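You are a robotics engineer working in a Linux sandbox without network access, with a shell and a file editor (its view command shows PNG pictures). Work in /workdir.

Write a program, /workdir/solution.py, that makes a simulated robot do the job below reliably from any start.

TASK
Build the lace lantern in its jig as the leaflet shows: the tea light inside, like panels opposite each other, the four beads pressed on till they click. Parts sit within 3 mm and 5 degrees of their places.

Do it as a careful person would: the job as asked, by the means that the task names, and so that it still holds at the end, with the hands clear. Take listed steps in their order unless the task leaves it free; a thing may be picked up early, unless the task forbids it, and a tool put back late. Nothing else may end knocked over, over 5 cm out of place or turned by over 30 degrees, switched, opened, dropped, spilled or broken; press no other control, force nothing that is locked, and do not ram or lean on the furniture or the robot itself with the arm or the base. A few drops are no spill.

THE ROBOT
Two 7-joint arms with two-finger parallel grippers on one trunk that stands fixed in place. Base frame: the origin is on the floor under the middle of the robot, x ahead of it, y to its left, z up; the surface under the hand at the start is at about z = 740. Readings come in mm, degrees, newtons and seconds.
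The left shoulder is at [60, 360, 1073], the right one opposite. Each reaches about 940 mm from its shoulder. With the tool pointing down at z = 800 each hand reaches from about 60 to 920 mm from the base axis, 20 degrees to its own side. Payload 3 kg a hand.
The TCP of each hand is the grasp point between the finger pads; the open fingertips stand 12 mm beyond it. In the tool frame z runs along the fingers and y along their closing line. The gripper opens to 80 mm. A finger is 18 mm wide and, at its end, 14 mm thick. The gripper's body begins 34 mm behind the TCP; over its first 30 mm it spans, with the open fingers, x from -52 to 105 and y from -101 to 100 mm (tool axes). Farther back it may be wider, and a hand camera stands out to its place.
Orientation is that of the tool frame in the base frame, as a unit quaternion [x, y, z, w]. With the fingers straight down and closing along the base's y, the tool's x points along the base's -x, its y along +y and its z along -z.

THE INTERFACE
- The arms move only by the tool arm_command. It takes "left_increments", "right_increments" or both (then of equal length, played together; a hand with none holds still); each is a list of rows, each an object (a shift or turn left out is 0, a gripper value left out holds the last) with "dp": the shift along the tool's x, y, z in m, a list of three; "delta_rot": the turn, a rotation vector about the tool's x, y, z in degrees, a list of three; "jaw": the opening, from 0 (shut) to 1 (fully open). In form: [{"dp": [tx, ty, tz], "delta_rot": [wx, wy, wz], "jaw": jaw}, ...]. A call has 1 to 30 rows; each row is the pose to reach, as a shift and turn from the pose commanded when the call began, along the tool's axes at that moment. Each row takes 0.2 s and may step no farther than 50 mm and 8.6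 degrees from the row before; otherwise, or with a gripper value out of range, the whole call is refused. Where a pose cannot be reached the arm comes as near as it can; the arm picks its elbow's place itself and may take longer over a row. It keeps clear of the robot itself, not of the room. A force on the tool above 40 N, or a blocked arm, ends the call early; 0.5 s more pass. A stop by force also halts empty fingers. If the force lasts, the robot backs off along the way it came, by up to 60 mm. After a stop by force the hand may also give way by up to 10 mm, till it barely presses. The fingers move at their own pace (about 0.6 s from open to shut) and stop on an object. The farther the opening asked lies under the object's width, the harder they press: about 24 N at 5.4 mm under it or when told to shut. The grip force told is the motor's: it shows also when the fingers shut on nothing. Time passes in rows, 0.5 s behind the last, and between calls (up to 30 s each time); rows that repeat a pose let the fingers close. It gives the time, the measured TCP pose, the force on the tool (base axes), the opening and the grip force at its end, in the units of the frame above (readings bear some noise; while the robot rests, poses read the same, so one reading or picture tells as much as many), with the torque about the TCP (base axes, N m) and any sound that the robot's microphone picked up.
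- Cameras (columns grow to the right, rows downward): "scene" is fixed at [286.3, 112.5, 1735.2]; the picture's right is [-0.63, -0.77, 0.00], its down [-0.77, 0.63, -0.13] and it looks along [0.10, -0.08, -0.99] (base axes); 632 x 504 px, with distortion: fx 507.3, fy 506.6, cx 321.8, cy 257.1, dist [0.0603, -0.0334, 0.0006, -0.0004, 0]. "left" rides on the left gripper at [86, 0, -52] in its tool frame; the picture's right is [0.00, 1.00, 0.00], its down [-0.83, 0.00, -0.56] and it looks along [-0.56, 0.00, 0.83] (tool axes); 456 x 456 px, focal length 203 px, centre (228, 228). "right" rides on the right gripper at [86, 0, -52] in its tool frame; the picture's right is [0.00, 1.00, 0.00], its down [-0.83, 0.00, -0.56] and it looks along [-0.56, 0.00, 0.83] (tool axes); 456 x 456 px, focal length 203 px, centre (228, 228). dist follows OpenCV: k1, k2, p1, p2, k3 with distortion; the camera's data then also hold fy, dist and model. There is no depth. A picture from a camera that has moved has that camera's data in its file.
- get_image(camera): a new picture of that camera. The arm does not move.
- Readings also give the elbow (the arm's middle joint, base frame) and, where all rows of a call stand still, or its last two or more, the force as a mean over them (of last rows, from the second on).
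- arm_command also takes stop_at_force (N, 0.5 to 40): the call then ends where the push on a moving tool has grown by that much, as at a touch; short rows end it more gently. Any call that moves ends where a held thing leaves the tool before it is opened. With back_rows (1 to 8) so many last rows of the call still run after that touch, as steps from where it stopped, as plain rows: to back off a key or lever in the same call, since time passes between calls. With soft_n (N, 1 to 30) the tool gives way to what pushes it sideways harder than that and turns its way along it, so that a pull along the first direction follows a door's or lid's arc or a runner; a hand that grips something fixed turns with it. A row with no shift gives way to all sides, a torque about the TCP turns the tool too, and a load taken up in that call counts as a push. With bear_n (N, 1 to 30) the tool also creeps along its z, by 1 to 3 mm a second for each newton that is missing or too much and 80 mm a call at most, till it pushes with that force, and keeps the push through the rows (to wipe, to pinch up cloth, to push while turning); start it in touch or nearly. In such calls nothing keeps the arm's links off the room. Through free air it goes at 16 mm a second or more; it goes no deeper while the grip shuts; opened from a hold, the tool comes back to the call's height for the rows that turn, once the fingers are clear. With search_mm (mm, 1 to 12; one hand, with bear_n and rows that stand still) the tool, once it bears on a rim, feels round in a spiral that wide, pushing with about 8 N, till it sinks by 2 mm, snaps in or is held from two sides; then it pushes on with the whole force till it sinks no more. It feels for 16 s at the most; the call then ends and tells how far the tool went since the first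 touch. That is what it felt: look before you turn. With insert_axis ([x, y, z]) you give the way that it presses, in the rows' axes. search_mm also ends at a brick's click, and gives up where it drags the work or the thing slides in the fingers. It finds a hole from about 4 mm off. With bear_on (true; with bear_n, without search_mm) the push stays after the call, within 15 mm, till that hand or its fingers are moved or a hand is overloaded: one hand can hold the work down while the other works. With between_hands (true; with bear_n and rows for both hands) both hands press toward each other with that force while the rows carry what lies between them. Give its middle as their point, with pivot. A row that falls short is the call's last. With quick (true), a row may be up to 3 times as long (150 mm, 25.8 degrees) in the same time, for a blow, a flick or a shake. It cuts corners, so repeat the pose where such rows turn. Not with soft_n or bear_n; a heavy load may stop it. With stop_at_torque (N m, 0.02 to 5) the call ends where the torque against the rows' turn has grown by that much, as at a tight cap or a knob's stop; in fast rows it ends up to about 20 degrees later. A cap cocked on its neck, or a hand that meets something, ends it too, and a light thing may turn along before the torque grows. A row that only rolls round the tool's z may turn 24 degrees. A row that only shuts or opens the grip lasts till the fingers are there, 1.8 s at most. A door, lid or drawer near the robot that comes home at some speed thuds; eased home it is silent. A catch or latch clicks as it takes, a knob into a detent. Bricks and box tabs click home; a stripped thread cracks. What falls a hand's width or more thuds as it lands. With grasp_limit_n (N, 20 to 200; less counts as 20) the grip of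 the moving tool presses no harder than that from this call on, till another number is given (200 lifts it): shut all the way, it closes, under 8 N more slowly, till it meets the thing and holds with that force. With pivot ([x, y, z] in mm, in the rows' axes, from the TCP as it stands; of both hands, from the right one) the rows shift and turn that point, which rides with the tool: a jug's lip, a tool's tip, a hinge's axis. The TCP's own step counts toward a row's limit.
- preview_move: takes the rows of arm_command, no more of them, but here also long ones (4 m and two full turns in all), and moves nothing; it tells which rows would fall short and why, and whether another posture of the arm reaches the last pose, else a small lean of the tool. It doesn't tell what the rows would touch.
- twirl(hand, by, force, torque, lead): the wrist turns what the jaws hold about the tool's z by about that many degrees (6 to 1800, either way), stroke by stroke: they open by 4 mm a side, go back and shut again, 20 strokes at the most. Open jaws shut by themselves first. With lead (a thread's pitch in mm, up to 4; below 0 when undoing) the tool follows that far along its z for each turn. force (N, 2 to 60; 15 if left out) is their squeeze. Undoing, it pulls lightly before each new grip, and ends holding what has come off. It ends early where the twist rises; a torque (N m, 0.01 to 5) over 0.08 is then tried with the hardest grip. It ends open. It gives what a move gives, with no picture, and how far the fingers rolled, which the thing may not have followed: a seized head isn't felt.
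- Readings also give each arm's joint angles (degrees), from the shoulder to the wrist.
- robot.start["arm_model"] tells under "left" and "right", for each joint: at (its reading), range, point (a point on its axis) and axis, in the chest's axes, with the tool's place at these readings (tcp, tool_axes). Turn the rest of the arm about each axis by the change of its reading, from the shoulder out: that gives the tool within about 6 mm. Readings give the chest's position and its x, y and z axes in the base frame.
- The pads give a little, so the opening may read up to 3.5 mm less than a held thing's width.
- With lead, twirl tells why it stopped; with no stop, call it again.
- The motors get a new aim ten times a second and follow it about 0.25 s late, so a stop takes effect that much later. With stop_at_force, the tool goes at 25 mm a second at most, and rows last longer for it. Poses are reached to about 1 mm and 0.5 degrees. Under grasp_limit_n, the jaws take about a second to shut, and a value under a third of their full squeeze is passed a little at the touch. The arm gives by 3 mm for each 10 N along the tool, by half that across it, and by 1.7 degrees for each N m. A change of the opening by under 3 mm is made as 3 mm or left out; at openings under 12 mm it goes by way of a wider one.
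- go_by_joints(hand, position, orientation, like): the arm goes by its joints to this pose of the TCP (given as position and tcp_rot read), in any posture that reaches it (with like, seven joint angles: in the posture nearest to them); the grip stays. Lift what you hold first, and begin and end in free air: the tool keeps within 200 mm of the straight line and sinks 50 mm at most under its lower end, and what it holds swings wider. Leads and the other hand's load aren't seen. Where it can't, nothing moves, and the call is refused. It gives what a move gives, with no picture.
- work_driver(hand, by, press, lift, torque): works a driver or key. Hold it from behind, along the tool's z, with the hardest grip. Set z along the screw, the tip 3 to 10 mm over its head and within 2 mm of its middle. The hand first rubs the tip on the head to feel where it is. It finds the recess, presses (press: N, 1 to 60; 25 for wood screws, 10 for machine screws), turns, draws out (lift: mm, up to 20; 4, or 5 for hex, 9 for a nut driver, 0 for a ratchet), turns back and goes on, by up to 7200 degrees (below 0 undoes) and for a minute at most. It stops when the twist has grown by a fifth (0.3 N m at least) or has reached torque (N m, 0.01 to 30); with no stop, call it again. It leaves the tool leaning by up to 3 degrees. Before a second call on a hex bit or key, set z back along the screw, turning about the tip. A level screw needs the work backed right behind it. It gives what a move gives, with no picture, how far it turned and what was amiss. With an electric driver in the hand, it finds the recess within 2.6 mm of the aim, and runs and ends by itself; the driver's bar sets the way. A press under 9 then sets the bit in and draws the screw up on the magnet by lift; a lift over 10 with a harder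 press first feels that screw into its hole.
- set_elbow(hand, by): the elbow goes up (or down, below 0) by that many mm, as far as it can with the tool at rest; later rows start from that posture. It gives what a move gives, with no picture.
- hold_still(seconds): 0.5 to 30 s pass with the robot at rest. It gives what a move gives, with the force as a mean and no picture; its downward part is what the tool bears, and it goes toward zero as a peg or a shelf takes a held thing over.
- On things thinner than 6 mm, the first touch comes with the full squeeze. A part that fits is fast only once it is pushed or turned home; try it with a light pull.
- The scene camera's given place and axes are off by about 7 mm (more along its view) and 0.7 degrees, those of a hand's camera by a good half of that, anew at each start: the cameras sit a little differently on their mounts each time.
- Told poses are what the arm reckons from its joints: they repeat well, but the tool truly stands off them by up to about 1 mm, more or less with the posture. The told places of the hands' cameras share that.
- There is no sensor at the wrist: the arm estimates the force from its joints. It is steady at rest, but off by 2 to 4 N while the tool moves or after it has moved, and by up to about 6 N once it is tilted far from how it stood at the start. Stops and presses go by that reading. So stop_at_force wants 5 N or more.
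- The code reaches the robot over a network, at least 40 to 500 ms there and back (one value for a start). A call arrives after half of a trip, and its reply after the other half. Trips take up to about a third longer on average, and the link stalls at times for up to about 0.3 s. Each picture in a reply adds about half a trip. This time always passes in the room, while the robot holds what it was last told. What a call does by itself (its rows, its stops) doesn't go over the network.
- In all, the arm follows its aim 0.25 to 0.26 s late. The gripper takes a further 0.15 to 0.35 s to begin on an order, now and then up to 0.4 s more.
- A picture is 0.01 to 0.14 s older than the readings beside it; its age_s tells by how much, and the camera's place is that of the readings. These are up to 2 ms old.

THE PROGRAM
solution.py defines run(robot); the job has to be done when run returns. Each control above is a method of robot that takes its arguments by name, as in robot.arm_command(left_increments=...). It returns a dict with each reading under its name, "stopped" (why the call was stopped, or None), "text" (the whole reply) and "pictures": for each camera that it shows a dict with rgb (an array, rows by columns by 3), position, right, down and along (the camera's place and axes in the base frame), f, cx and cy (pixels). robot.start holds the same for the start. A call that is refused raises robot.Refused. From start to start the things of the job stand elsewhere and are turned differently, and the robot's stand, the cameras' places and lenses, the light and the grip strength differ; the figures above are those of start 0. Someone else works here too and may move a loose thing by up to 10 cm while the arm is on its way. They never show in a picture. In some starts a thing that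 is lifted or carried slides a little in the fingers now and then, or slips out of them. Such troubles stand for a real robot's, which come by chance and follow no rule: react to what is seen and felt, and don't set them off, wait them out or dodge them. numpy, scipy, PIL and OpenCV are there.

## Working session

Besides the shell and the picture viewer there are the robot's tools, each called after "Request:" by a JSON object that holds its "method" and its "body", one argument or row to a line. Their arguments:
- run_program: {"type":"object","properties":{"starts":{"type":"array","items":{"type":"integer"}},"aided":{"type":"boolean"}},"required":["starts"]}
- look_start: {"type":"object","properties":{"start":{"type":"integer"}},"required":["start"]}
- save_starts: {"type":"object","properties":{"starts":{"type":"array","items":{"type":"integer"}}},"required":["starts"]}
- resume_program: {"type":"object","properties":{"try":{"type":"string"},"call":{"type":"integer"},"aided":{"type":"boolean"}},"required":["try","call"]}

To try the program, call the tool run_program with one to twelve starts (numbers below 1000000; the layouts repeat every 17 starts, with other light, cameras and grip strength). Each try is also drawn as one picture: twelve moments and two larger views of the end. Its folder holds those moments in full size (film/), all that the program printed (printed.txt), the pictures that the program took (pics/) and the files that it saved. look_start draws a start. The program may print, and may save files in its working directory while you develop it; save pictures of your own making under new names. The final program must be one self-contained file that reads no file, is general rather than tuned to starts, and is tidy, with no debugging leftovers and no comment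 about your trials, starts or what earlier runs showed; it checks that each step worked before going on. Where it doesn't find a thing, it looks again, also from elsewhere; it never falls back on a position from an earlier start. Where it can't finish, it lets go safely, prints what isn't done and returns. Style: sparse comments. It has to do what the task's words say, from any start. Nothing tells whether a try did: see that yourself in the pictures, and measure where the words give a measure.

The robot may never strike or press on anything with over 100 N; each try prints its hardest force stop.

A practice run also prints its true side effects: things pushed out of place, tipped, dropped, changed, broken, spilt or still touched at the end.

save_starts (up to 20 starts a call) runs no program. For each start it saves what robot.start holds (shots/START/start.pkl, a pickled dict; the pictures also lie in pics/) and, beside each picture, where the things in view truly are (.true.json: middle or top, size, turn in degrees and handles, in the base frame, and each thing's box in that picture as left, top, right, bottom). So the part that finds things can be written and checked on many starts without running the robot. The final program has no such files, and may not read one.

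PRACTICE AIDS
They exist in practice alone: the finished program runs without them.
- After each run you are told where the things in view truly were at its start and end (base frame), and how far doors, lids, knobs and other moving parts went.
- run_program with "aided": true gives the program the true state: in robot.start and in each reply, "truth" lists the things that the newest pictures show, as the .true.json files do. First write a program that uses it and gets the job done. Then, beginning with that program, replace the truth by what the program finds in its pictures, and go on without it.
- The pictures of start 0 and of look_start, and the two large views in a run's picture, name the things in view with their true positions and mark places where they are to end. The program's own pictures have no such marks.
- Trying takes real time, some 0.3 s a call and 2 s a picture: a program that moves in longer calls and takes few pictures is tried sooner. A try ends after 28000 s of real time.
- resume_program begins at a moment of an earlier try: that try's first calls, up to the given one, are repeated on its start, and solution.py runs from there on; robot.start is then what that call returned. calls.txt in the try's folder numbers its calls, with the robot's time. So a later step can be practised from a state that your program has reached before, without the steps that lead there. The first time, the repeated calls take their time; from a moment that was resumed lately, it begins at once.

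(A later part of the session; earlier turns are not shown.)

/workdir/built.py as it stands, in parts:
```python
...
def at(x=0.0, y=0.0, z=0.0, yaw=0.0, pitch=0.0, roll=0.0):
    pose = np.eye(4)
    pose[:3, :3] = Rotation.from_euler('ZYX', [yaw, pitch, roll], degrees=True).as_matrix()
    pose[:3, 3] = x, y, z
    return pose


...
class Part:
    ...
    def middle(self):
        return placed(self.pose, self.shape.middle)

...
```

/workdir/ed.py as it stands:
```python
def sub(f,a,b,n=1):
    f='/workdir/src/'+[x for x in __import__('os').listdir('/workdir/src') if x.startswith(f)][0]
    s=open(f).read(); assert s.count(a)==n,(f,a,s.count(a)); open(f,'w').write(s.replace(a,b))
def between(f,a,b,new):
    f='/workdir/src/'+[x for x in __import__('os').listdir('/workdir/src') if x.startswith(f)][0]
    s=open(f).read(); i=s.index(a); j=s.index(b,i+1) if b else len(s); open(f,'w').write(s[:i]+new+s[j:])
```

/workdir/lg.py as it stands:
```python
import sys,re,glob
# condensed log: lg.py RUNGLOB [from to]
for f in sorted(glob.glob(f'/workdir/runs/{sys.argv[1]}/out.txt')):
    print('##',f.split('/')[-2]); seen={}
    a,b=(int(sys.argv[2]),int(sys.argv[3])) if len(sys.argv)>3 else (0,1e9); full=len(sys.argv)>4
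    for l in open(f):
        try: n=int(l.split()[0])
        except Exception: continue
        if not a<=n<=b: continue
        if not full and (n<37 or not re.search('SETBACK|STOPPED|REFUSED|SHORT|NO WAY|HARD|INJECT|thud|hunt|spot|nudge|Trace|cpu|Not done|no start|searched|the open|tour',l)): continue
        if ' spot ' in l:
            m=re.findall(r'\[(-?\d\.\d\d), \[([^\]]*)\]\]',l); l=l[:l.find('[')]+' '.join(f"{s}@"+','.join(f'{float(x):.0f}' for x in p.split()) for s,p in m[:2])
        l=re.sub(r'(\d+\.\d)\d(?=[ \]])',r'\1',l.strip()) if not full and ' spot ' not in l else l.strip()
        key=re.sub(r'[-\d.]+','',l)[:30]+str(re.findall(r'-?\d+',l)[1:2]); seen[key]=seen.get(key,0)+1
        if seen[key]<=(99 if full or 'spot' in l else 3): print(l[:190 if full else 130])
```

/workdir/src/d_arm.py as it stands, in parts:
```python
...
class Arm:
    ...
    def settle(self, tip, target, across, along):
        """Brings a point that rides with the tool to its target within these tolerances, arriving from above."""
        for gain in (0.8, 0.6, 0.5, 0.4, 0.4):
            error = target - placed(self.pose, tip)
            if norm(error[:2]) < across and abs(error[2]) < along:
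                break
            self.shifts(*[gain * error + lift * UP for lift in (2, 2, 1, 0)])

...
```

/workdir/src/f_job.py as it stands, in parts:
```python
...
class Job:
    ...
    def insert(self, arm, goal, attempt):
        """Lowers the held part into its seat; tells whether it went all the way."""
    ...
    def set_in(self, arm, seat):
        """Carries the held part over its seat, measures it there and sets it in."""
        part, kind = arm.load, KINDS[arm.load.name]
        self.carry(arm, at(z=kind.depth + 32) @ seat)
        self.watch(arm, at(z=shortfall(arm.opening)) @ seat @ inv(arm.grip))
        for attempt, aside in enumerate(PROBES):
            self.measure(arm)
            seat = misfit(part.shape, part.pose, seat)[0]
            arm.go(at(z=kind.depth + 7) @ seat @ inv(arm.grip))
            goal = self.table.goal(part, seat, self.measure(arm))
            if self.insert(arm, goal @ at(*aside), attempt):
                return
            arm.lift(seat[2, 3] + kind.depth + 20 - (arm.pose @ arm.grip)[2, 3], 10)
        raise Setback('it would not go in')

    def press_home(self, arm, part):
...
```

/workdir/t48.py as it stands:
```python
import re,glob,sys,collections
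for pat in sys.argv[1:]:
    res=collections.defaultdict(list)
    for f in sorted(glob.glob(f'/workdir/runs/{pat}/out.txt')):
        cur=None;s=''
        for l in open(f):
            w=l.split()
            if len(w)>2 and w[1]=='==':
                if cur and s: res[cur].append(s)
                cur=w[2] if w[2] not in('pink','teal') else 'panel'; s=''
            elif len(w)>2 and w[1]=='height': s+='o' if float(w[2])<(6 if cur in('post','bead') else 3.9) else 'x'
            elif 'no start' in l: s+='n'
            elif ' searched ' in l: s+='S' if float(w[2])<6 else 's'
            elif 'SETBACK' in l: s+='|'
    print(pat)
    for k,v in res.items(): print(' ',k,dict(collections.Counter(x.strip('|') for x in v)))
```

Request:
{"method": "run_program", "body": {
  "starts": [105,107,109,110,111,112,113,114,115]
}}

```text
start 105: the program ran to its end; ended at 910 s after 555 calls; force stops 0; side effects: none; picture: runs/034_start105/film.png
truly, at the start (base frame, mm): lantern post middle [614.0, 165.0, 813.0], turned -90.0 degrees; lantern post middle [614.0, 225.0, 813.0], turned -90.0 degrees; lantern post middle [554.0, 165.0, 813.0], turned -90.0 degrees; lantern post middle [554.0, 225.0, 813.0], turned -90.0 degrees; pink lace panel middle [629.0, -125.0, 796.0], turned -90.0 degrees; pink lace panel middle [525.0, -125.0, 796.0], turned -90.0 degrees; teal lace panel middle [577.0, -125.0, 796.0], turned -90.0 degrees; teal lace panel middle [473.0, -125.0, 796.0], turned -90.0 degrees; battery tea light middle [504.0, 133.0, 767.0], turned -172.0 degrees; lantern top frame middle [444.0, 265.0, 760.0], turned -90.0 degrees; lantern roof middle [547.0, -261.0, 771.0], turned -19.0 degrees; pearl end bead middle [368.0, -171.0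, 757.0], turned 5.0 degrees; pearl end bead middle [444.0, -37.0, 757.0], turned 99.0 degrees; pearl end bead middle [355.0, -28.0, 749.0], turned 117.0 degrees; pearl end bead middle [397.0, -288.0, 757.0], turned 147.0 degrees; lantern base middle [554.0, 35.0, 757.0], turned -90.0 degrees
truly, at the end (base frame, mm): lantern post middle [512.0, 78.0, 817.0], turned -90.0 degrees; lantern post middle [512.0, -6.0, 817.0], turned -90.0 degrees; lantern post middle [596.0, 78.0, 817.0], turned -89.0 degrees; lantern post middle [596.0, -7.0, 817.0], turned -90.0 degrees; pink lace panel middle [597.0, 35.0, 814.0], turned -90.0 degrees; pink lace panel middle [513.0, 35.0, 814.0], turned -90.0 degrees; teal lace panel middle [555.0, 77.0, 814.0], turned 180.0 degrees; teal lace panel middle [555.0, -7.0, 814.0], turned 180.0 degrees; lantern top frame middle [554.0, 36.0, 868.0], turned -90.0 degrees; lantern roof middle [554.0, 36.0, 888.0], turned 0.0 degrees; pearl end bead middle [512.0, -6.0, 881.0], turned 65.0 degrees; pearl end bead middle [596.0, -7.0, 881.0], turned 174.0 degrees; pearl end bead middle [512.0, 78.0, 881.0], turned -108.0 degrees; pearl end bead middle [596.0, 78.0, 881.0], turned -138.0 degrees
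The lantern is built.

start 107: the program ran to its end; ended at 1057 s after 558 calls; force stops 0; side effects: none; picture: runs/034_start107/film.png
truly, at the start (base frame, mm): lantern post middle [514.0, 65.0, 813.0], turned -90.0 degrees; lantern post middle [514.0, 125.0, 813.0], turned -90.0 degrees; lantern post middle [454.0, 65.0, 813.0], turned -90.0 degrees; lantern post middle [454.0, 125.0, 813.0], turned -90.0 degrees; pink lace panel middle [529.0, -225.0, 796.0], turned -90.0 degrees; pink lace panel middle [425.0, -225.0, 796.0], turned -90.0 degrees; teal lace panel middle [477.0, -225.0, 796.0], turned -90.0 degrees; teal lace panel middle [373.0, -225.0, 796.0], turned -90.0 degrees; battery tea light middle [357.0, -45.0, 767.0], turned 95.0 degrees; lantern top frame middle [344.0, 165.0, 760.0], turned -90.0 degrees; lantern roof middle [415.0, -379.0, 771.0], turned 125.0 degrees; pearl end bead middle [519.0, -302.0, 757.0], turned -176.0 degrees; pearl end bead middle [553.0, 81.0, 757.0], turned 87.0 degrees; pearl end bead middle [443.0, -150.0, 757.0], turned 104.0 degrees; pearl end bead middle [328.0, -273.0, 757.0], turned -130.0 degrees; lantern base middle [454.0, -65.0, 757.0], turned -90.0 degrees
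truly, at the end (base frame, mm): lantern post middle [412.0, -23.0, 817.0], turned -90.0 degrees; lantern post middle [412.0, -107.0, 817.0], turned -90.0 degrees; lantern post middle [496.0, -22.0, 817.0], turned -90.0 degrees; lantern post middle [496.0, -107.0, 817.0], turned -90.0 degrees; pink lace panel middle [412.0, -64.0, 814.0], turned -90.0 degrees; teal lace panel middle [454.0, -23.0, 814.0], turned 180.0 degrees; teal lace panel middle [455.0, -106.0, 814.0], turned -180.0 degrees; lantern top frame middle [454.0, -65.0, 868.0], turned -89.0 degrees; lantern roof middle [455.0, -65.0, 888.0], turned -180.0 degrees; pearl end bead middle [497.0, -107.0, 881.0], turned -130.0 degrees; pearl end bead middle [412.0, -107.0, 881.0], turned -3.0 degrees; pearl end bead middle [496.0, -22.0, 881.0], turned -107.0 degrees; pearl end bead middle [412.0, -23.0, 881.0], turned -56.0 degrees
The lantern is built.

start 109: the program ran to its end; ended at 769 s after 515 calls; force stops 0; side effects: none; picture: runs/034_start109/film.png
truly, at the start (base frame, mm): lantern post middle [514.0, 115.0, 813.0], turned -90.0 degrees; lantern post middle [514.0, 175.0, 813.0], turned -90.0 degrees; lantern post middle [454.0, 115.0, 813.0], turned -90.0 degrees; lantern post middle [454.0, 175.0, 813.0], turned -90.0 degrees; pink lace panel middle [529.0, -175.0, 796.0], turned -90.0 degrees; pink lace panel middle [425.0, -175.0, 796.0], turned -90.0 degrees; teal lace panel middle [477.0, -175.0, 796.0], turned -90.0 degrees; teal lace panel middle [373.0, -175.0, 796.0], turned -90.0 degrees; battery tea light middle [358.0, 91.0, 767.0], turned -41.0 degrees; lantern top frame middle [344.0, 215.0, 760.0], turned -90.0 degrees; lantern roof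 middle [482.0, -297.0, 771.0], turned -85.0 degrees; pearl end bead middle [265.0, -71.0, 757.0], turned -86.0 degrees; pearl end bead middle [279.0, 10.0, 757.0], turned -95.0 degrees; pearl end bead middle [290.0, 67.0, 757.0], turned -32.0 degrees; pearl end bead middle [552.0, -257.0, 757.0], turned 21.0 degrees; lantern leaflet middle [721.0, -20.0, 873.0], turned -81.0 degrees
truly, at the end (base frame, mm): lantern post middle [412.0, 27.0, 817.0], turned -90.0 degrees; lantern post middle [412.0, -57.0, 817.0], turned -90.0 degrees; lantern post middle [496.0, 27.0, 817.0], turned -89.0 degrees; lantern post middle [496.0, -56.0, 817.0], turned -90.0 degrees; pink lace panel middle [497.0, -15.0, 814.0], turned -90.0 degrees; pink lace panel middle [412.0, -15.0, 814.0], turned -90.0 degrees; teal lace panel middle [454.0, 27.0, 814.0], turned 180.0 degrees; teal lace panel middle [454.0, -57.0, 814.0], turned -180.0 degrees; lantern top frame middle [453.0, -14.0, 868.0], turned -90.0 degrees; lantern roof middle [452.0, -14.0, 888.0], turned -90.0 degrees; pearl end bead middle [496.0, 27.0, 882.0], turned -70.0 degrees; pearl end bead middle [412.0, -57.0, 881.0], turned -112.0 degrees; pearl end bead middle [412.0, 27.0, 882.0], turned -63.0 degrees; pearl end bead middle [496.0, -56.0, 882.0], turned 52.0 degrees
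The lantern is built.

start 110: the program ran to its end; ended at 875 s after 547 calls; force stops 0; side effects: none; picture: runs/034_start110/film.png
truly, at the start (base frame, mm): lantern post middle [514.0, 165.0, 813.0], turned -90.0 degrees; lantern post middle [514.0, 225.0, 813.0], turned -90.0 degrees; lantern post middle [454.0, 165.0, 813.0], turned -90.0 degrees; lantern post middle [454.0, 225.0, 813.0], turned -90.0 degrees; pink lace panel middle [529.0, -125.0, 796.0], turned -90.0 degrees; pink lace panel middle [425.0, -125.0, 796.0], turned -90.0 degrees; teal lace panel middle [477.0, -125.0, 796.0], turned -90.0 degrees; teal lace panel middle [373.0, -125.0, 796.0], turned -90.0 degrees; battery tea light middle [373.0, 143.0, 767.0], turned 22.0 degrees; lantern top frame middle [344.0, 265.0, 760.0], turned -90.0 degrees; lantern roof middle [467.0, -266.0, 771.0], turned -103.0 degrees; pearl end bead middle [303.0, -260.0, 757.0], turned -154.0 degrees; pearl end bead middle [309.0, 91.0, 757.0], turned -148.0 degrees; pearl end bead middle [448.0, -125.0, 757.0], turned -164.0 degrees; pearl end bead middle [379.0, -59.0, 757.0], turned 133.0 degrees; lantern leaflet middle [740.0, 21.0, 873.0], turned -81.0 degrees
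truly, at the end (base frame, mm): lantern post middle [412.0, -6.0, 817.0], turned -90.0 degrees; lantern post middle [496.0, 78.0, 817.0], turned 180.0 degrees; lantern post middle [496.0, -6.0, 817.0], turned -90.0 degrees; lantern post middle [412.0, 78.0, 817.0], turned -90.0 degrees; pink lace panel middle [497.0, 36.0, 814.0], turned -90.0 degrees; pink lace panel middle [413.0, 36.0, 814.0], turned -90.0 degrees; teal lace panel middle [455.0, 78.0, 814.0], turned 0.0 degrees; teal lace panel middle [455.0, -6.0, 814.0], turned 180.0 degrees; lantern top frame middle [454.0, 36.0, 868.0], turned -91.0 degrees; lantern roof middle [454.0, 36.0, 888.0], turned -90.0 degrees; pearl end bead middle [412.0, 78.0, 882.0], turned -153.0 degrees; pearl end bead middle [496.0, -6.0, 882.0], turned -177.0 degrees; pearl end bead middle [496.0, 78.0, 881.0], turned -74.0 degrees; pearl end bead middle [412.0, -6.0, 881.0], turned -92.0 degrees
The lantern is built.

start 111: the program ran to its end; ended at 844 s after 538 calls; force stops 0; side effects: none; picture: runs/034_start111/film.png
truly, at the start (base frame, mm): lantern post middle [514.0, 115.0, 813.0], turned -90.0 degrees; lantern post middle [514.0, 175.0, 813.0], turned -90.0 degrees; lantern post middle [454.0, 115.0, 813.0], turned -90.0 degrees; lantern post middle [454.0, 175.0, 813.0], turned -90.0 degrees; pink lace panel middle [529.0, -175.0, 796.0], turned -90.0 degrees; pink lace panel middle [425.0, -175.0, 796.0], turned -90.0 degrees; teal lace panel middle [477.0, -175.0, 796.0], turned -90.0 degrees; teal lace panel middle [373.0, -175.0, 796.0], turned -90.0 degrees; battery tea light middle [347.0, -21.0, 767.0], turned 158.0 degrees; lantern top frame middle [344.0, 215.0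, 760.0], turned -90.0 degrees; lantern roof middle [356.0, -327.0, 771.0], turned -4.0 degrees; pearl end bead middle [275.0, -255.0, 757.0], turned 133.0 degrees; pearl end bead middle [336.0, -188.0, 757.0], turned 90.0 degrees; pearl end bead middle [282.0, 59.0, 757.0], turned 165.0 degrees; pearl end bead middle [557.0, -129.0, 757.0], turned -96.0 degrees; lantern base middle [454.0, -15.0, 757.0], turned -90.0 degrees
truly, at the end (base frame, mm): lantern post middle [413.0, 27.0, 817.0], turned -90.0 degrees; lantern post middle [413.0, -56.0, 817.0], turned -89.0 degrees; lantern post middle [497.0, 28.0, 817.0], turned -90.0 degrees; lantern post middle [497.0, -56.0, 817.0], turned -90.0 degrees; pink lace panel middle [412.0, -14.0, 814.0], turned -90.0 degrees; teal lace panel middle [455.0, 28.0, 814.0], turned -180.0 degrees; teal lace panel middle [455.0, -57.0, 814.0], turned 180.0 degrees; lantern top frame middle [455.0, -15.0, 868.0], turned -90.0 degrees; lantern roof middle [455.0, -15.0, 888.0], turned 91.0 degrees; pearl end bead middle [413.0, 27.0, 882.0], turned 103.0 degrees; pearl end bead middle [497.0, 28.0, 881.0], turned 164.0 degrees; pearl end bead middle [413.0, -56.0, 881.0], turned 151.0 degrees; pearl end bead middle [497.0, -56.0, 881.0], turned -6.0 degrees
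The lantern is built.

start 112: the program ran to its end; ended at 929 s after 610 calls; force stops 0; side effects: none; picture: runs/034_start112/film.png
truly, at the start (base frame, mm): lantern post middle [514.0, 115.0, 813.0], turned -90.0 degrees; lantern post middle [514.0, 175.0, 813.0], turned -90.0 degrees; lantern post middle [454.0, 115.0, 813.0], turned -90.0 degrees; lantern post middle [454.0, 175.0, 813.0], turned -90.0 degrees; pink lace panel middle [529.0, -175.0, 796.0], turned -90.0 degrees; pink lace panel middle [425.0, -175.0, 796.0], turned -90.0 degrees; teal lace panel middle [477.0, -175.0, 796.0], turned -90.0 degrees; teal lace panel middle [373.0, -175.0, 796.0], turned -90.0 degrees; battery tea light middle [346.0, 48.0, 767.0], turned 132.0 degrees; lantern top frame middle [344.0, 215.0, 760.0], turned -90.0 degrees; lantern roof middle [372.0, -345.0, 771.0], turned 55.0 degrees; pearl end bead middle [562.0, 156.0, 757.0], turned -93.0 degrees; pearl end bead middle [580.0, -190.0, 748.0], turned 99.0 degrees; pearl end bead middle [523.0, -288.0, 757.0], turned 70.0 degrees; pearl end bead middle [366.0, -236.0, 757.0], turned 6.0 degrees; lantern leaflet middle [730.0, -108.0, 873.0], turned -99.0 degrees
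truly, at the end (base frame, mm): lantern post middle [412.0, -57.0, 817.0], turned -91.0 degrees; lantern post middle [496.0, -57.0, 817.0], turned -91.0 degrees; lantern post middle [413.0, 27.0, 817.0], turned -90.0 degrees; lantern post middle [497.0, 27.0, 817.0], turned -90.0 degrees; pink lace panel middle [412.0, -14.0, 814.0], turned -90.0 degrees; teal lace panel middle [455.0, 27.0, 814.0], turned 179.0 degrees; teal lace panel middle [454.0, -57.0, 814.0], turned 180.0 degrees; lantern top frame middle [454.0, -16.0, 868.0], turned -91.0 degrees; lantern roof middle [454.0, -16.0, 888.0], turned 180.0 degrees; pearl end bead middle [412.0, -57.0, 881.0], turned -155.0 degrees; pearl end bead middle [497.0, 27.0, 881.0], turned 93.0 degrees; pearl end bead middle [496.0, -57.0, 881.0], turned 115.0 degrees; pearl end bead middle [413.0, 28.0, 882.0], turned 20.0 degrees
The lantern is built.

start 113: the program ran to its end; ended at 839 s after 548 calls; force stops 0; side effects: none; picture: runs/034_start113/film.png
truly, at the start (base frame, mm): lantern post middle [614.0, 115.0, 813.0], turned -90.0 degrees; lantern post middle [614.0, 175.0, 813.0], turned -90.0 degrees; lantern post middle [554.0, 115.0, 813.0], turned -90.0 degrees; lantern post middle [554.0, 175.0, 813.0], turned -90.0 degrees; pink lace panel middle [629.0, -175.0, 796.0], turned -90.0 degrees; pink lace panel middle [525.0, -175.0, 796.0], turned -90.0 degrees; teal lace panel middle [577.0, -175.0, 796.0], turned -90.0 degrees; teal lace panel middle [473.0, -175.0, 796.0], turned -90.0 degrees; battery tea light middle [424.0, 21.0, 767.0], turned 54.0 degrees; lantern top frame middle [444.0, 215.0, 760.0], turned -90.0 degrees; lantern roof middle [530.0,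 -334.0, 771.0], turned -71.0 degrees; pearl end bead middle [517.0, 136.0, 757.0], turned 162.0 degrees; pearl end bead middle [366.0, 84.0, 757.0], turned 169.0 degrees; pearl end bead middle [389.0, -179.0, 757.0], turned -153.0 degrees; pearl end bead middle [661.0, -233.0, 757.0], turned 122.0 degrees; lantern base middle [554.0, -15.0, 757.0], turned -90.0 degrees
truly, at the end (base frame, mm): lantern post middle [513.0, -56.0, 817.0], turned -90.0 degrees; lantern post middle [596.0, 28.0, 817.0], turned -180.0 degrees; lantern post middle [597.0, -56.0, 817.0], turned -89.0 degrees; lantern post middle [513.0, 27.0, 817.0], turned -90.0 degrees; pink lace panel middle [597.0, -14.0, 814.0], turned -90.0 degrees; pink lace panel middle [513.0, -15.0, 814.0], turned -90.0 degrees; teal lace panel middle [555.0, 28.0, 814.0], turned -180.0 degrees; teal lace panel middle [555.0, -56.0, 814.0], turned 180.0 degrees; lantern top frame middle [554.0, -14.0, 868.0], turned -90.0 degrees; lantern roof middle [554.0, -13.0, 888.0], turned 0.0 degrees; pearl end bead middle [513.0, 27.0, 881.0], turned 102.0 degrees; pearl end bead middle [596.0, 28.0, 881.0], turned 168.0 degrees; pearl end bead middle [513.0, -56.0, 881.0], turned -137.0 degrees; pearl end bead middle [596.0, -56.0, 882.0], turned -149.0 degrees
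The lantern is built.

start 114: the program ran to its end; ended at 846 s after 514 calls; force stops 0; side effects: none; picture: runs/034_start114/film.png
truly, at the start (base frame, mm): lantern post middle [564.0, 215.0, 813.0], turned -90.0 degrees; lantern post middle [564.0, 275.0, 813.0], turned -90.0 degrees; lantern post middle [504.0, 215.0, 813.0], turned -90.0 degrees; lantern post middle [504.0, 275.0, 813.0], turned -90.0 degrees; pink lace panel middle [579.0, -75.0, 796.0], turned -90.0 degrees; pink lace panel middle [475.0, -75.0, 796.0], turned -90.0 degrees; teal lace panel middle [527.0, -75.0, 796.0], turned -90.0 degrees; teal lace panel middle [423.0, -75.0, 796.0], turned -90.0 degrees; battery tea light middle [399.0, 151.0, 767.0], turned 136.0 degrees; lantern top frame middle [394.0, 315.0, 760.0], turned -90.0 degrees; lantern roof middle [454.0, -188.0, 771.0], turned -105.0 degrees; pearl end bead middle [586.0, -167.0, 757.0], turned -93.0 degrees; pearl end bead middle [418.0, -7.0, 757.0], turned 17.0 degrees; pearl end bead middle [305.0, 195.0, 749.0], turned 154.0 degrees; pearl end bead middle [331.0, 109.0, 757.0], turned -40.0 degrees; lantern base middle [504.0, 85.0, 757.0], turned -90.0 degrees
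truly, at the end (base frame, mm): lantern post middle [462.0, 127.0, 817.0], turned -90.0 degrees; lantern post middle [462.0, 43.0, 817.0], turned -90.0 degrees; lantern post middle [546.0, 128.0, 817.0], turned -90.0 degrees; lantern post middle [547.0, 43.0, 817.0], turned -90.0 degrees; pink lace panel middle [547.0, 85.0, 814.0], turned -90.0 degrees; pink lace panel middle [462.0, 85.0, 814.0], turned -90.0 degrees; teal lace panel middle [505.0, 127.0, 814.0], turned 0.0 degrees; teal lace panel middle [505.0, 43.0, 814.0], turned -180.0 degrees; lantern top frame middle [503.0, 85.0, 868.0], turned -90.0 degrees; lantern roof middle [503.0, 86.0, 888.0], turned -89.0 degrees; pearl end bead middle [546.0, 44.0, 882.0], turned -63.0 degrees; pearl end bead middle [546.0, 128.0, 881.0], turned 17.0 degrees; pearl end bead middle [462.0, 127.0, 882.0], turned 110.0 degrees; pearl end bead middle [462.0, 43.0, 881.0], turned -56.0 degrees
The lantern is built.

start 115: the program ran to its end; ended at 999 s after 608 calls; force stops 0; side effects: none; picture: runs/034_start115/film.png
truly, at the start (base frame, mm): lantern post middle [714.0, 115.0, 813.0], turned -90.0 degrees; lantern post middle [714.0, 175.0, 813.0], turned -90.0 degrees; lantern post middle [654.0, 115.0, 813.0], turned -90.0 degrees; lantern post middle [654.0, 175.0, 813.0], turned -90.0 degrees; pink lace panel middle [729.0, -175.0, 796.0], turned -90.0 degrees; pink lace panel middle [625.0, -175.0, 796.0], turned -90.0 degrees; teal lace panel middle [677.0, -175.0, 796.0], turned -90.0 degrees; teal lace panel middle [573.0, -175.0, 796.0], turned -90.0 degrees; battery tea light middle [524.0, 55.0, 767.0], turned -90.0 degrees; lantern top frame middle [544.0, 215.0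, 760.0], turned -90.0 degrees; lantern roof middle [709.0, -306.0, 771.0], turned -96.0 degrees; pearl end bead middle [471.0, -133.0, 757.0], turned 46.0 degrees; pearl end bead middle [756.0, -33.0, 757.0], turned -24.0 degrees; pearl end bead middle [744.0, -86.0, 757.0], turned 43.0 degrees; pearl end bead middle [650.0, -199.0, 757.0], turned 44.0 degrees; lantern base middle [654.0, -15.0, 757.0], turned -90.0 degrees
truly, at the end (base frame, mm): lantern post middle [613.0, 27.0, 817.0], turned -90.0 degrees; lantern post middle [696.0, -57.0, 817.0], turned -88.0 degrees; lantern post middle [697.0, 27.0, 817.0], turned -90.0 degrees; lantern post middle [613.0, -57.0, 817.0], turned -89.0 degrees; pink lace panel middle [612.0, -15.0, 814.0], turned -90.0 degrees; teal lace panel middle [655.0, 27.0, 814.0], turned -180.0 degrees; teal lace panel middle [655.0, -57.0, 814.0], turned 179.0 degrees; lantern top frame middle [654.0, -14.0, 868.0], turned -90.0 degrees; lantern roof middle [655.0, -14.0, 888.0], turned -89.0 degrees; pearl end bead middle [613.0, -57.0, 881.0], turned 47.0 degrees; pearl end bead middle [697.0, 27.0, 881.0], turned -127.0 degrees; pearl end bead middle [696.0, -57.0, 881.0], turned 55.0 degrees; pearl end bead middle [613.0, 27.0, 881.0], turned 134.0 degrees
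The lantern is built.
```

```bash
cd /workdir; python3 t48.py '034_*'; python3 lg.py '034_*' | grep -v 'NO WAY' | grep -v 'spot\|into the open' | cut -c1-170; for d in runs/03[234]_*; do echo $d $(grep 'check frame' $d/out.txt | head -1 | cut -d' ' -f5-) '|' $(grep 'check frame' $d/out.txt | tail -1 | cut -d' ' -f5-) '|' $(grep 'check roof' $d/out.txt | tail -1 | cut -d' ' -f5-); done
```

```text
034_*
  tea {'o': 9}
  post {'xS': 3, 'o': 33}
  panel {'o': 36}
  frame {'o': 9}
  bead {'o': 35, 'xS': 1}
  roof {'o': 9}
## 034_start105
113 STOPPED left stopped in row 3 (left hand): it sank and bears again, or is held from two sides; the commanded pose is now th [ 
113 searched -1.0 [-1.4 -3.2 -1.0 0.1 -0.3 -0.1]
145 STOPPED left stopped in row 3 (left hand): it sank and bears again, or is held from two sides; the commanded pose is now th [-
145 searched -0.0 [ 0.0 0.5 -0.0 -0.0 -0.2 -0.2]
512 SETBACK roof it is no longer where it was
515 hunt roof [ 70.6 -325.7 -18. ] [ -24.2 -351.1 -26. ] [ -54.0 -293.9 -18. ] [ -6.7 -297.2 5.5]
555 cpu 85.8 278.38
## 034_start107
103 STOPPED left stopped in row 3 (left hand): it sank and bears again, or is held from two sides; the commanded pose is now th [ 
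103 searched -0.3 [ 0.3 -0.3 -0.3 0.2 0.2 0.1]
558 cpu 86.8 272.42
## 034_start109
515 cpu 84.4 273.48
## 034_start110
547 cpu 97.2 278.61
## 034_start111
538 cpu 87.7 273.88
## 034_start112
40 tour 6 7
610 cpu 99.5 284.27
## 034_start113
548 cpu 81.1 276.70
## 034_start114
514 cpu 82.1 280.59
## 034_start115
435 SETBACK bead it is no longer where it was
440 hunt bead [-115.8 -69.7 -18. ] [-149.6 -0.2 -8.2]
567 searched 0.4 [ 1.0 -2.8 0.4 -0.1 -0.4 -0.8]
608 cpu 81.9 266.52
runs/032_start54 [ 0.34 -0.22 -0.05 -0.13 0.17 -0.33] | [-0.6 -0.17 -0.13 0.07 0.02 -0.16] | [-0.1 0.96 0.53 -0.04 0.05 -0.2 ]
runs/032_start57 [ 0.78 -0.02 -0.31 -0.14 -0.06 0.43] | [-0.67 -0.17 -0.13 0.07 -0.2 0.15] | [-0.56 0.8 0.21 0.05 0.07 -0.32]
runs/032_start60 [ 0.06 -0.95 0.12 -0.06 0.03 -0.1 ] | [ 0.16 0.52 0.1 0.12 0.04 -0.21] | [ 0.36 0.29 -0.04 0.1 0.18 0.32]
runs/032_start61 [ 0.68 -0.64 0.1 0.17 0.15 0.8 ] | [-0.17 0.32 -0.14 0.01 0.08 -0.15] | [-0.26 1.05 -0.19 0.49 0.07 -0.06]
runs/032_start64 [ 0.36 -0.17 -0.5 -0.09 0.16 -0.07] | [ 0.56 -0.03 -0.65 0.17 0.05 0.06] | [ 0.31 0.22 -0.23 0.1 0.19 -0.24]
runs/032_start65 [ 1.21 -0.94 -0.33 0.03 0.01 -0.01] | [-0.65 0.47 -0.16 0.01 -0.29 0.14] | [-0.71 1.42 0.28 0.26 0.08 -0.04]
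runs/032_start66 [-0.01 -0.16 -0.21 0.05 0.04 -0.63] | [-0.24 0.3 -0.33 0.13 0. -0.35] | [-0.6 0.26 0.18 0.35 -0.11 -0.06]
runs/032_start67 [ 0.55 -0.24 0.03 0.02 -0.01 0.11] | [ 0.36 1.53 -0.49 -0.36 -0.02 0.42] | [ 0.5 1.88 -0.47 0.07 0.16 0.16]
runs/033_start100 [ 0.78 -0.39 -0.16 -0.04 0.22 0.09] | [0.39 0.24 0.1 0.41 0.07 0.25] | [ 0.51 0.43 -0.45 0.16 0.14 -0.11]
runs/033_start101 [ 0.71 -0.55 0.24 0.29 0.18 0.25] | [ 0.21 0.54 -0.08 0.11 -0.06 0.59] | [ 0.49 0.77 -0.07 0.32 0.17 -0.01]
runs/033_start102 [ 0.38 -0.13 0.02 -0.23 0.04 -0. ] | [-0.05 0.64 0.11 0.2 0.05 0.04] | [-0.03 0.62 0.59 0.09 0.03 0.04]
runs/033_start103 [ 0.49 -0.86 -0.02 -0.06 0.15 0.15] | [ 0.1 -0.58 -0.14 0.09 0.08 -0.11] | [-0.17 -0.5 0.45 0.29 -0.08 0.14]
runs/033_start104 [-0.41 -0.19 -0.29 0.01 0.04 0.19] | [-0.43 -0.12 -0.24 0.01 -0.12 -0.18] | [-0.13 0.26 0.13 0.25 0.16 -0.04]
runs/033_start105 [ 0.34 -0.28 0.53 0.15 0.2 0.11] | [ 0.17 1.74 0.42 0.1 -0.14 0.62] | [ 0.26 1.87 0.39 0.2 0.19 -0.09]
runs/033_start106 [ 0.09 0.08 -0.16 -0.03 0.06 -0.12] | [-0.51 0.57 -0.14 -0.02 -0.29 0.12] | [-0.1 1.22 0.2 0.09 -0.3 -0.63]
runs/033_start107 | |
runs/033_start108 [-0.12 0.06 0.04 -0.1 0.05 0.02] | [-0.43 0.51 -0. 0.05 -0.34 -0.4 ] | [ 0.26 1.32 0.52 -0.04 -0.06 0.01]
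runs/034_start105 [ 0.82 -0.34 0.71 0.12 -0. 0.28] | [-0.63 1.07 0.63 -0.04 0.17 0.33] | [-0.63 1.86 0.56 0.1 -0.05 -0.13]
runs/034_start107 [ 0.11 0.18 0.03 -0.26 -0.05 0.05] | [-0.09 0.57 0.19 0.39 0.07 0.99] | [0.42 0.42 0.03 0.18 0.16 0.26]
runs/034_start109 [ 0.58 -0.51 0.06 0.08 -0.09 0.34] | [-0.76 0.12 -0.02 0.23 -0.09 0.2 ] | [-1.32 0.84 0.48 0.26 -0.03 -0. ]
runs/034_start110 [ 0.63 -0.3 -0.23 0.08 -0.03 -0.6 ] | [ 0.01 -0.01 -0.06 0.01 -0.25 -0.5 ] | [ 0.4 0.59 0.16 0.2 -0.07 0.36]
runs/034_start111 [ 0.43 -0.03 0.06 0.01 -0.05 -0.4 ] | [ 0.78 0.18 -0.02 -0.01 0.1 -0.07] | [ 0.96 -0.49 0.09 0.08 0.32 0.24]
runs/034_start112 [-0.1 -0.88 0.05 0.12 -0.12 0.05] | [-0. -0.68 0.25 0.14 0.04 -0.99] | [-0.03 -1.2 0.18 0.46 0.13 0.18]
runs/034_start113 [ 0.34 0.16 -0.07 -0.11 0.06 -0.26] | [-0.69 0.03 -0.15 0.13 -0.03 -0.08] | [-0.07 0.85 0.46 0.12 -0. -0.09]
runs/034_start114 [ 0.21 -0.47 0.03 -0.17 -0.05 0.06] | [-1. 0.27 -0.14 0.05 -0.24 -0.11] | [-1.04 0.8 0.12 0.15 -0.32 0.58]
runs/034_start115 [ 0.28 -0.39 -0.2 -0.17 0.07 0.18] | [ 0.08 0.83 -0.18 -0.05 0.12 -0.24] | [0.42 0.89 0.17 0.11 0.09 0.57]
```

```bash
cd /workdir; cat > e4.py <<'E'
from ed import *
sub('f_','''            if self.insert(arm, goal @ at(*aside), attempt):
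                return
''','''            if self.insert(arm, goal @ at(*aside), attempt):
                if part.name == 'roof':  # Takes up the play of the plug, the pins and the posts toward the middle.
                    arm.settle(arm.grip[:3, 3], seat[:3, 3], 0.7, 2.0)
                return
''')
E
python3 e4.py; cat build.py; grep -n '.\{121,\}' src/*.py | grep -v '#dbg' | cut -c5-200; python3 -m pyflakes --version; python3 -m pycodestyle --version; python3 -m black --version
```

```text
import sys, glob
src=''.join(open(f).read() for f in sorted(glob.glob('/workdir/src/*.py')))
if 'final' in sys.argv: src=''.join(l for l in src.splitlines(True) if not l.rstrip().endswith('#dbg'))
else: src+=open('/workdir/shim.py').read()+''.join(open(f).read() for f in sys.argv[1:])
compile(src,'solution.py','exec'); open('/workdir/solution.py','w').write(src); print(src.count('\n'),'lines')
a_geo.py:191:        self.points, self.stretch, self.left, self.right = np.array(sum(edges.values(), []), np.float32).transpose(1, 0, 2)
a_geo.py:234:    edges = {'pale': prism(circle(19, 24), 0, 18.3), 'amber': loft(circle(1, 12), (19, 2.7), (24.5, 4.7), (38, 0.8), spacing=3)}
a_geo.py:241:    return Shape({'pale': loft(circle(1, 14), (0, 8), *dome)}, [column(8, 0, 19)], [[0, 0, 10]], 24, 3, [column(5, 0, 15)])
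b_see.py:51:        """The edge samples in sight: point, pixel, normal, length in pixels, and how the pixel moves across the edge."""
b_see.py:109:            distances = [sum(((layer - birch - mean) / spread) ** 2 for layer, birch, mean, spread in zip(chroma, self.arm.birch, *COLOURS[colour]))
b_see.py:113:            self.maps[colours, level] = np.atleast_3d(cv2.GaussianBlur(self.maps[colours], (0, 0), BLUR_LEVELS[level] - 0.3))
b_see.py:140:    """Per pose, in pixels of outline: how much lies on edges that enclose the shape's colour, how much is seen, and all."""
b_see.py:142:        return np.hstack([outline_evidence(shape, poses[k:k + 600], view, blur, share) for k in range(0, len(poses), 600)])
b_see.py:151:    left, right = (eyes @ normals[some].T > (normals * shape.points)[some].sum(1) for normals in (shape.left, shape.right))
b_see.py:154:    local, (dx, dy, dz) = ((turned @ vectors[some].T).reshape(3, -1).take(pairs, 1) for vectors in (shape.points, shape.stretch))
b_see.py:159:    level = int(np.clip(np.log2(blur * view.focal / norm(middles[:, framed], axis=0).mean() / BLUR_LEVELS[0]) + 0.5, 0, 3))
b_see.py:254:        change += robust_step(-jacobian(view.pose, points, gradient), offset, weight, change, [0.5] * 3 + [0.02] * 3, reach)
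c_find.py:78:        cells = [np.int32(np.round(points[..., 0]) * 1600 + np.round(points[..., 1])) for points in (spots + 800, offsets)]
c_find.py:86:    spots = spots[np.any([tinted(shape, spots[:, None] + lift * UP, views) for lift in np.arange(2, 2 * shape.radius, 8)], 0)]
c_find.py:107:    poses = twist(np.c_[random.choice(seeds, 60000), Rotation.random(60000, random).as_rotvec(degrees=True)]) @ at(*-shape.core[0])
c_find.py:110:        poses = likeliest(shape, poses[np.argsort(volume[tuple(index.T)].sum(0))[-4000:]], views, 400 if spread else 1000)
c_find.py:112:            poses = np.repeat(poses, 40, 0) @ at(*shape.middle) @ twist(random.normal(0, spread, (16000, 6))) @ at(*-shape.middle)
c_find.py:127:    while len(tried) < 3 + 6 * count and scores.max(initial=0) > (0.6 * found[count - 1][0] if len(found) >= count else 0.05):
c_find.py:177:                        (1.5, grid(*[range(-3, 4)] * 3) * [2, 1, 1.5]), (1.0, grid(*[range(-2, 3)] * 3) * [1, 0.5, 0.7])):
c_find.py:195:    slopes = cv2.undistortPoints(np.c_[columns, rows][:, None] + 0.5, lens, np.array(after.get('dist', [0.0] * 5)))[:, 0]
c_find.py:202:    return [np.median(points[blob], 0) for blob in sorted(blobs, key=lambda blob: -change[rows, columns][blob].sum()) if blob.sum() > 8]
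d_arm.py:24:        self.zero, self.limits, self.points, self.axes = (np.array(model[key]) for key in ('at', 'range', 'point', 'axis'))
d_arm.py:28:        self.seeds = grid(range(-20, 81, 20), (-25, 5, 35), [0], (90, 120, 150), (-70, 0, 70), (25, 60, 95), range(-195, 106, 50))
d_arm.py:53:        joints = self.seeds[self.seeded.query(self.features(poses))[1]] if near is None else near + np.zeros((len(poses), 7))
d_arm.py:118:        """How awkward each pose is for the arm; infinite if it cannot get there, or not so far straight up from there."""
d_arm.py:150:        return {self.name + '_increments': [dict(dp=list(c[:3] / 1000), delta_rot=list(c[3:]), **grip) for c in changes]}
d_arm.py:260:        return [Stop(15, pose, joints) for pose, joints in zip(poses, self.arm.postures(np.array(poses))) if np.isfinite(joints[0])]
d_arm.py:279:        ups, overs = self.ladder(self.arm.pose, self.arm.joints), [] if np.isnan(joints[0]) else self.ladder(end, joints)
e_kit.py:14:        tools, self.costs, self.widths = (np.array(each)[clearance(hands, self.shape.boxes) > 2.5] for each in zip(*grips))
e_kit.py:25:    Contacts are where the pads take the part, and holds are where on the pads, as the tool's x and z; the best come first.
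e_kit.py:54:             + [grip for corner in grid([-1, 1], [0], [-1, 1]) for grip in pinches(2, 48 * UP + corner * [(23, 0, 34), (32, 0, 42.5)], [(0, 7.5)], 2, 0, ROUND)]
e_kit.py:55:             + pinches(75, on_axis(86, 60, 35, 10), [(0, 6), (0, 11.8), (-9, 13.4), (9, 13.4)], 3, 90, range(-140, 141, 10)))
e_kit.py:57:    Kind('post', count=4, depth=12, rests=[at(z=2)], spares=tipped(90), falls=[propped(at(pitch=90), SLOPES, (0, 180)), propped(at())],
e_kit.py:58:         grips=pinches(16, on_axis(78.5, 88, 60, 35, 10), [(0, 6), (0, 10)] + CORNER_HOLDS, leans=range(-140, 141, 10))),
e_kit.py:65:    Kind('frame', count=1, depth=17, rests=[at(z=8)], spares=tipped(0, 25), falls=[propped(at(), SLOPES, range(0, 360, 45))],
e_kit.py:70:    Kind('bead', count=4, depth=9, rests=tipped(0, 90), spares=tipped(0, 10, 20, 90), falls=[propped(at()), propped(at(pitch=90))],
e_kit.py:71:         grips=pinches(16, on_axis(8, 11), [(0, 5.5), (0, 8.5)] + CORNER_HOLDS, leans=(*range(-120, 121, 10), -25, 25)), least=0.24))}
e_kit.py:134:        boxes = np.concatenate([self.things()] + [ghost.pose @ shape.boxes for ghost in self.ghosts if ghost.name == name])
e_kit.py:234:            return support(shape, poses, views, blur) - 0.015 * norm((poses @ inv(kept) @ tool - tool)[:, :2, 3], axis=1)
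e_kit.py:235:        slid = fit(shape, poses[np.argmax(merits(poses, 1.2))], views, boxes, [1.5, 0.3, 1.5, 0.3, 1.5, twirl], tool, reaches)
e_kit.py:314:    gaps = clearance((twist(np.c_[spots, 0 * spots]) @ column(1, 0, 150))[:, None], things[things[:, 2, 3] > MAT_Z], 100.0)
e_kit.py:315:    return [spots[np.argmax(gaps - norm(spots[:, :2] - near, axis=1) / 4)] for near in ((-150, 0), (-40, 290), (-40, -290))]
e_kit.py:319:    """The easiest way to put an awkwardly placed part down where there is room, as near to upright as it can be brought."""
e_kit.py:365:            if gaps.min() > min(gaps[0], 2.5) - 0.5 and np.ptp(floors) == 0 and middle[0] > WORK_AREA[0] + 40 and len(met):
e_kit.py:371:    """The easiest push with a finger after which a part can be gripped: arm, opening, start, end and the part's pose."""
f_job.py:70:        target = 0.7 * placed(part.pose, part.shape.middle * 0.5) + 0.3 * placed(end @ holder.grip, part.shape.middle * 0.5)
f_job.py:74:        busy = holder.bodies(holder.postures(raised(end, np.linspace(0, (tool - end)[2, 3] + 10, 3)), holder.joints), 50)
f_job.py:76:        poses = poses[(clearance(bodies, busy.reshape(-1, 4, 4), 60.0) > BERTH + 3) & (clearance(bodies, self.table.obstacles(part)) > 18)]
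f_job.py:110:            poses = poses[np.isfinite(arm.strain(poses)) & (clearance(poses[:, None] @ hand_boxes(80), obstacles, 25.0) > 20)]
f_job.py:137:        unknown = [box(-250, 150, -400, 400, MAT_Z, 115), box(150, 400, -400, 400, MAT_Z, 60), box(240, 400, -400, 400, 60, 240)]
f_job.py:140:            stops = [tool_pose((x, y * arm.side, z), 0, lean) for x, y, z, lean in ((30, 230, 230, -20), (100, 165, 215, -34), (30, 90, 230, -20))]
f_job.py:169:        for place in sorted(grid([-120, 110], [-280, -95, 95, 280], [10]), key=lambda place: norm(place - (leads + [UP])[0])):
f_job.py:200:            while sum(part.name == name for part in table.parts) < kind.count and self.vain_hunts[name] < 1 + 2 * (name == needed):
f_job.py:234:        if score < 0.4 * min(part.score, 0.6) or any(other > score + 0.15 and misfit(part.shape, there, pose)[1] > 4 for other, there in nearby):
f_job.py:397:        tips = np.array([tool_pose(top + (17 if bead else 17 + shortfall(75)) * UP, heading + yaw) for yaw in range(0, 360, 45 if bead else 180)])
f_job.py:414:                part.pose = min(ends, key=lambda pose: (best_plan(self.arms, part, pose, seat, table.obstacles(part)).cost, -pose[2, 2]))
f_job.py:416:        plan = min(plans, key=lambda plan: plan.cost + apart(at(*plan.part.middle), at(*seat[:3, 3])) / 100 * (name == 'bead') - 100 * plan.part.in_the_way)
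python3.13: No module named pyflakes
python3.13: No module named pycodestyle
python3.13: No module named black
```

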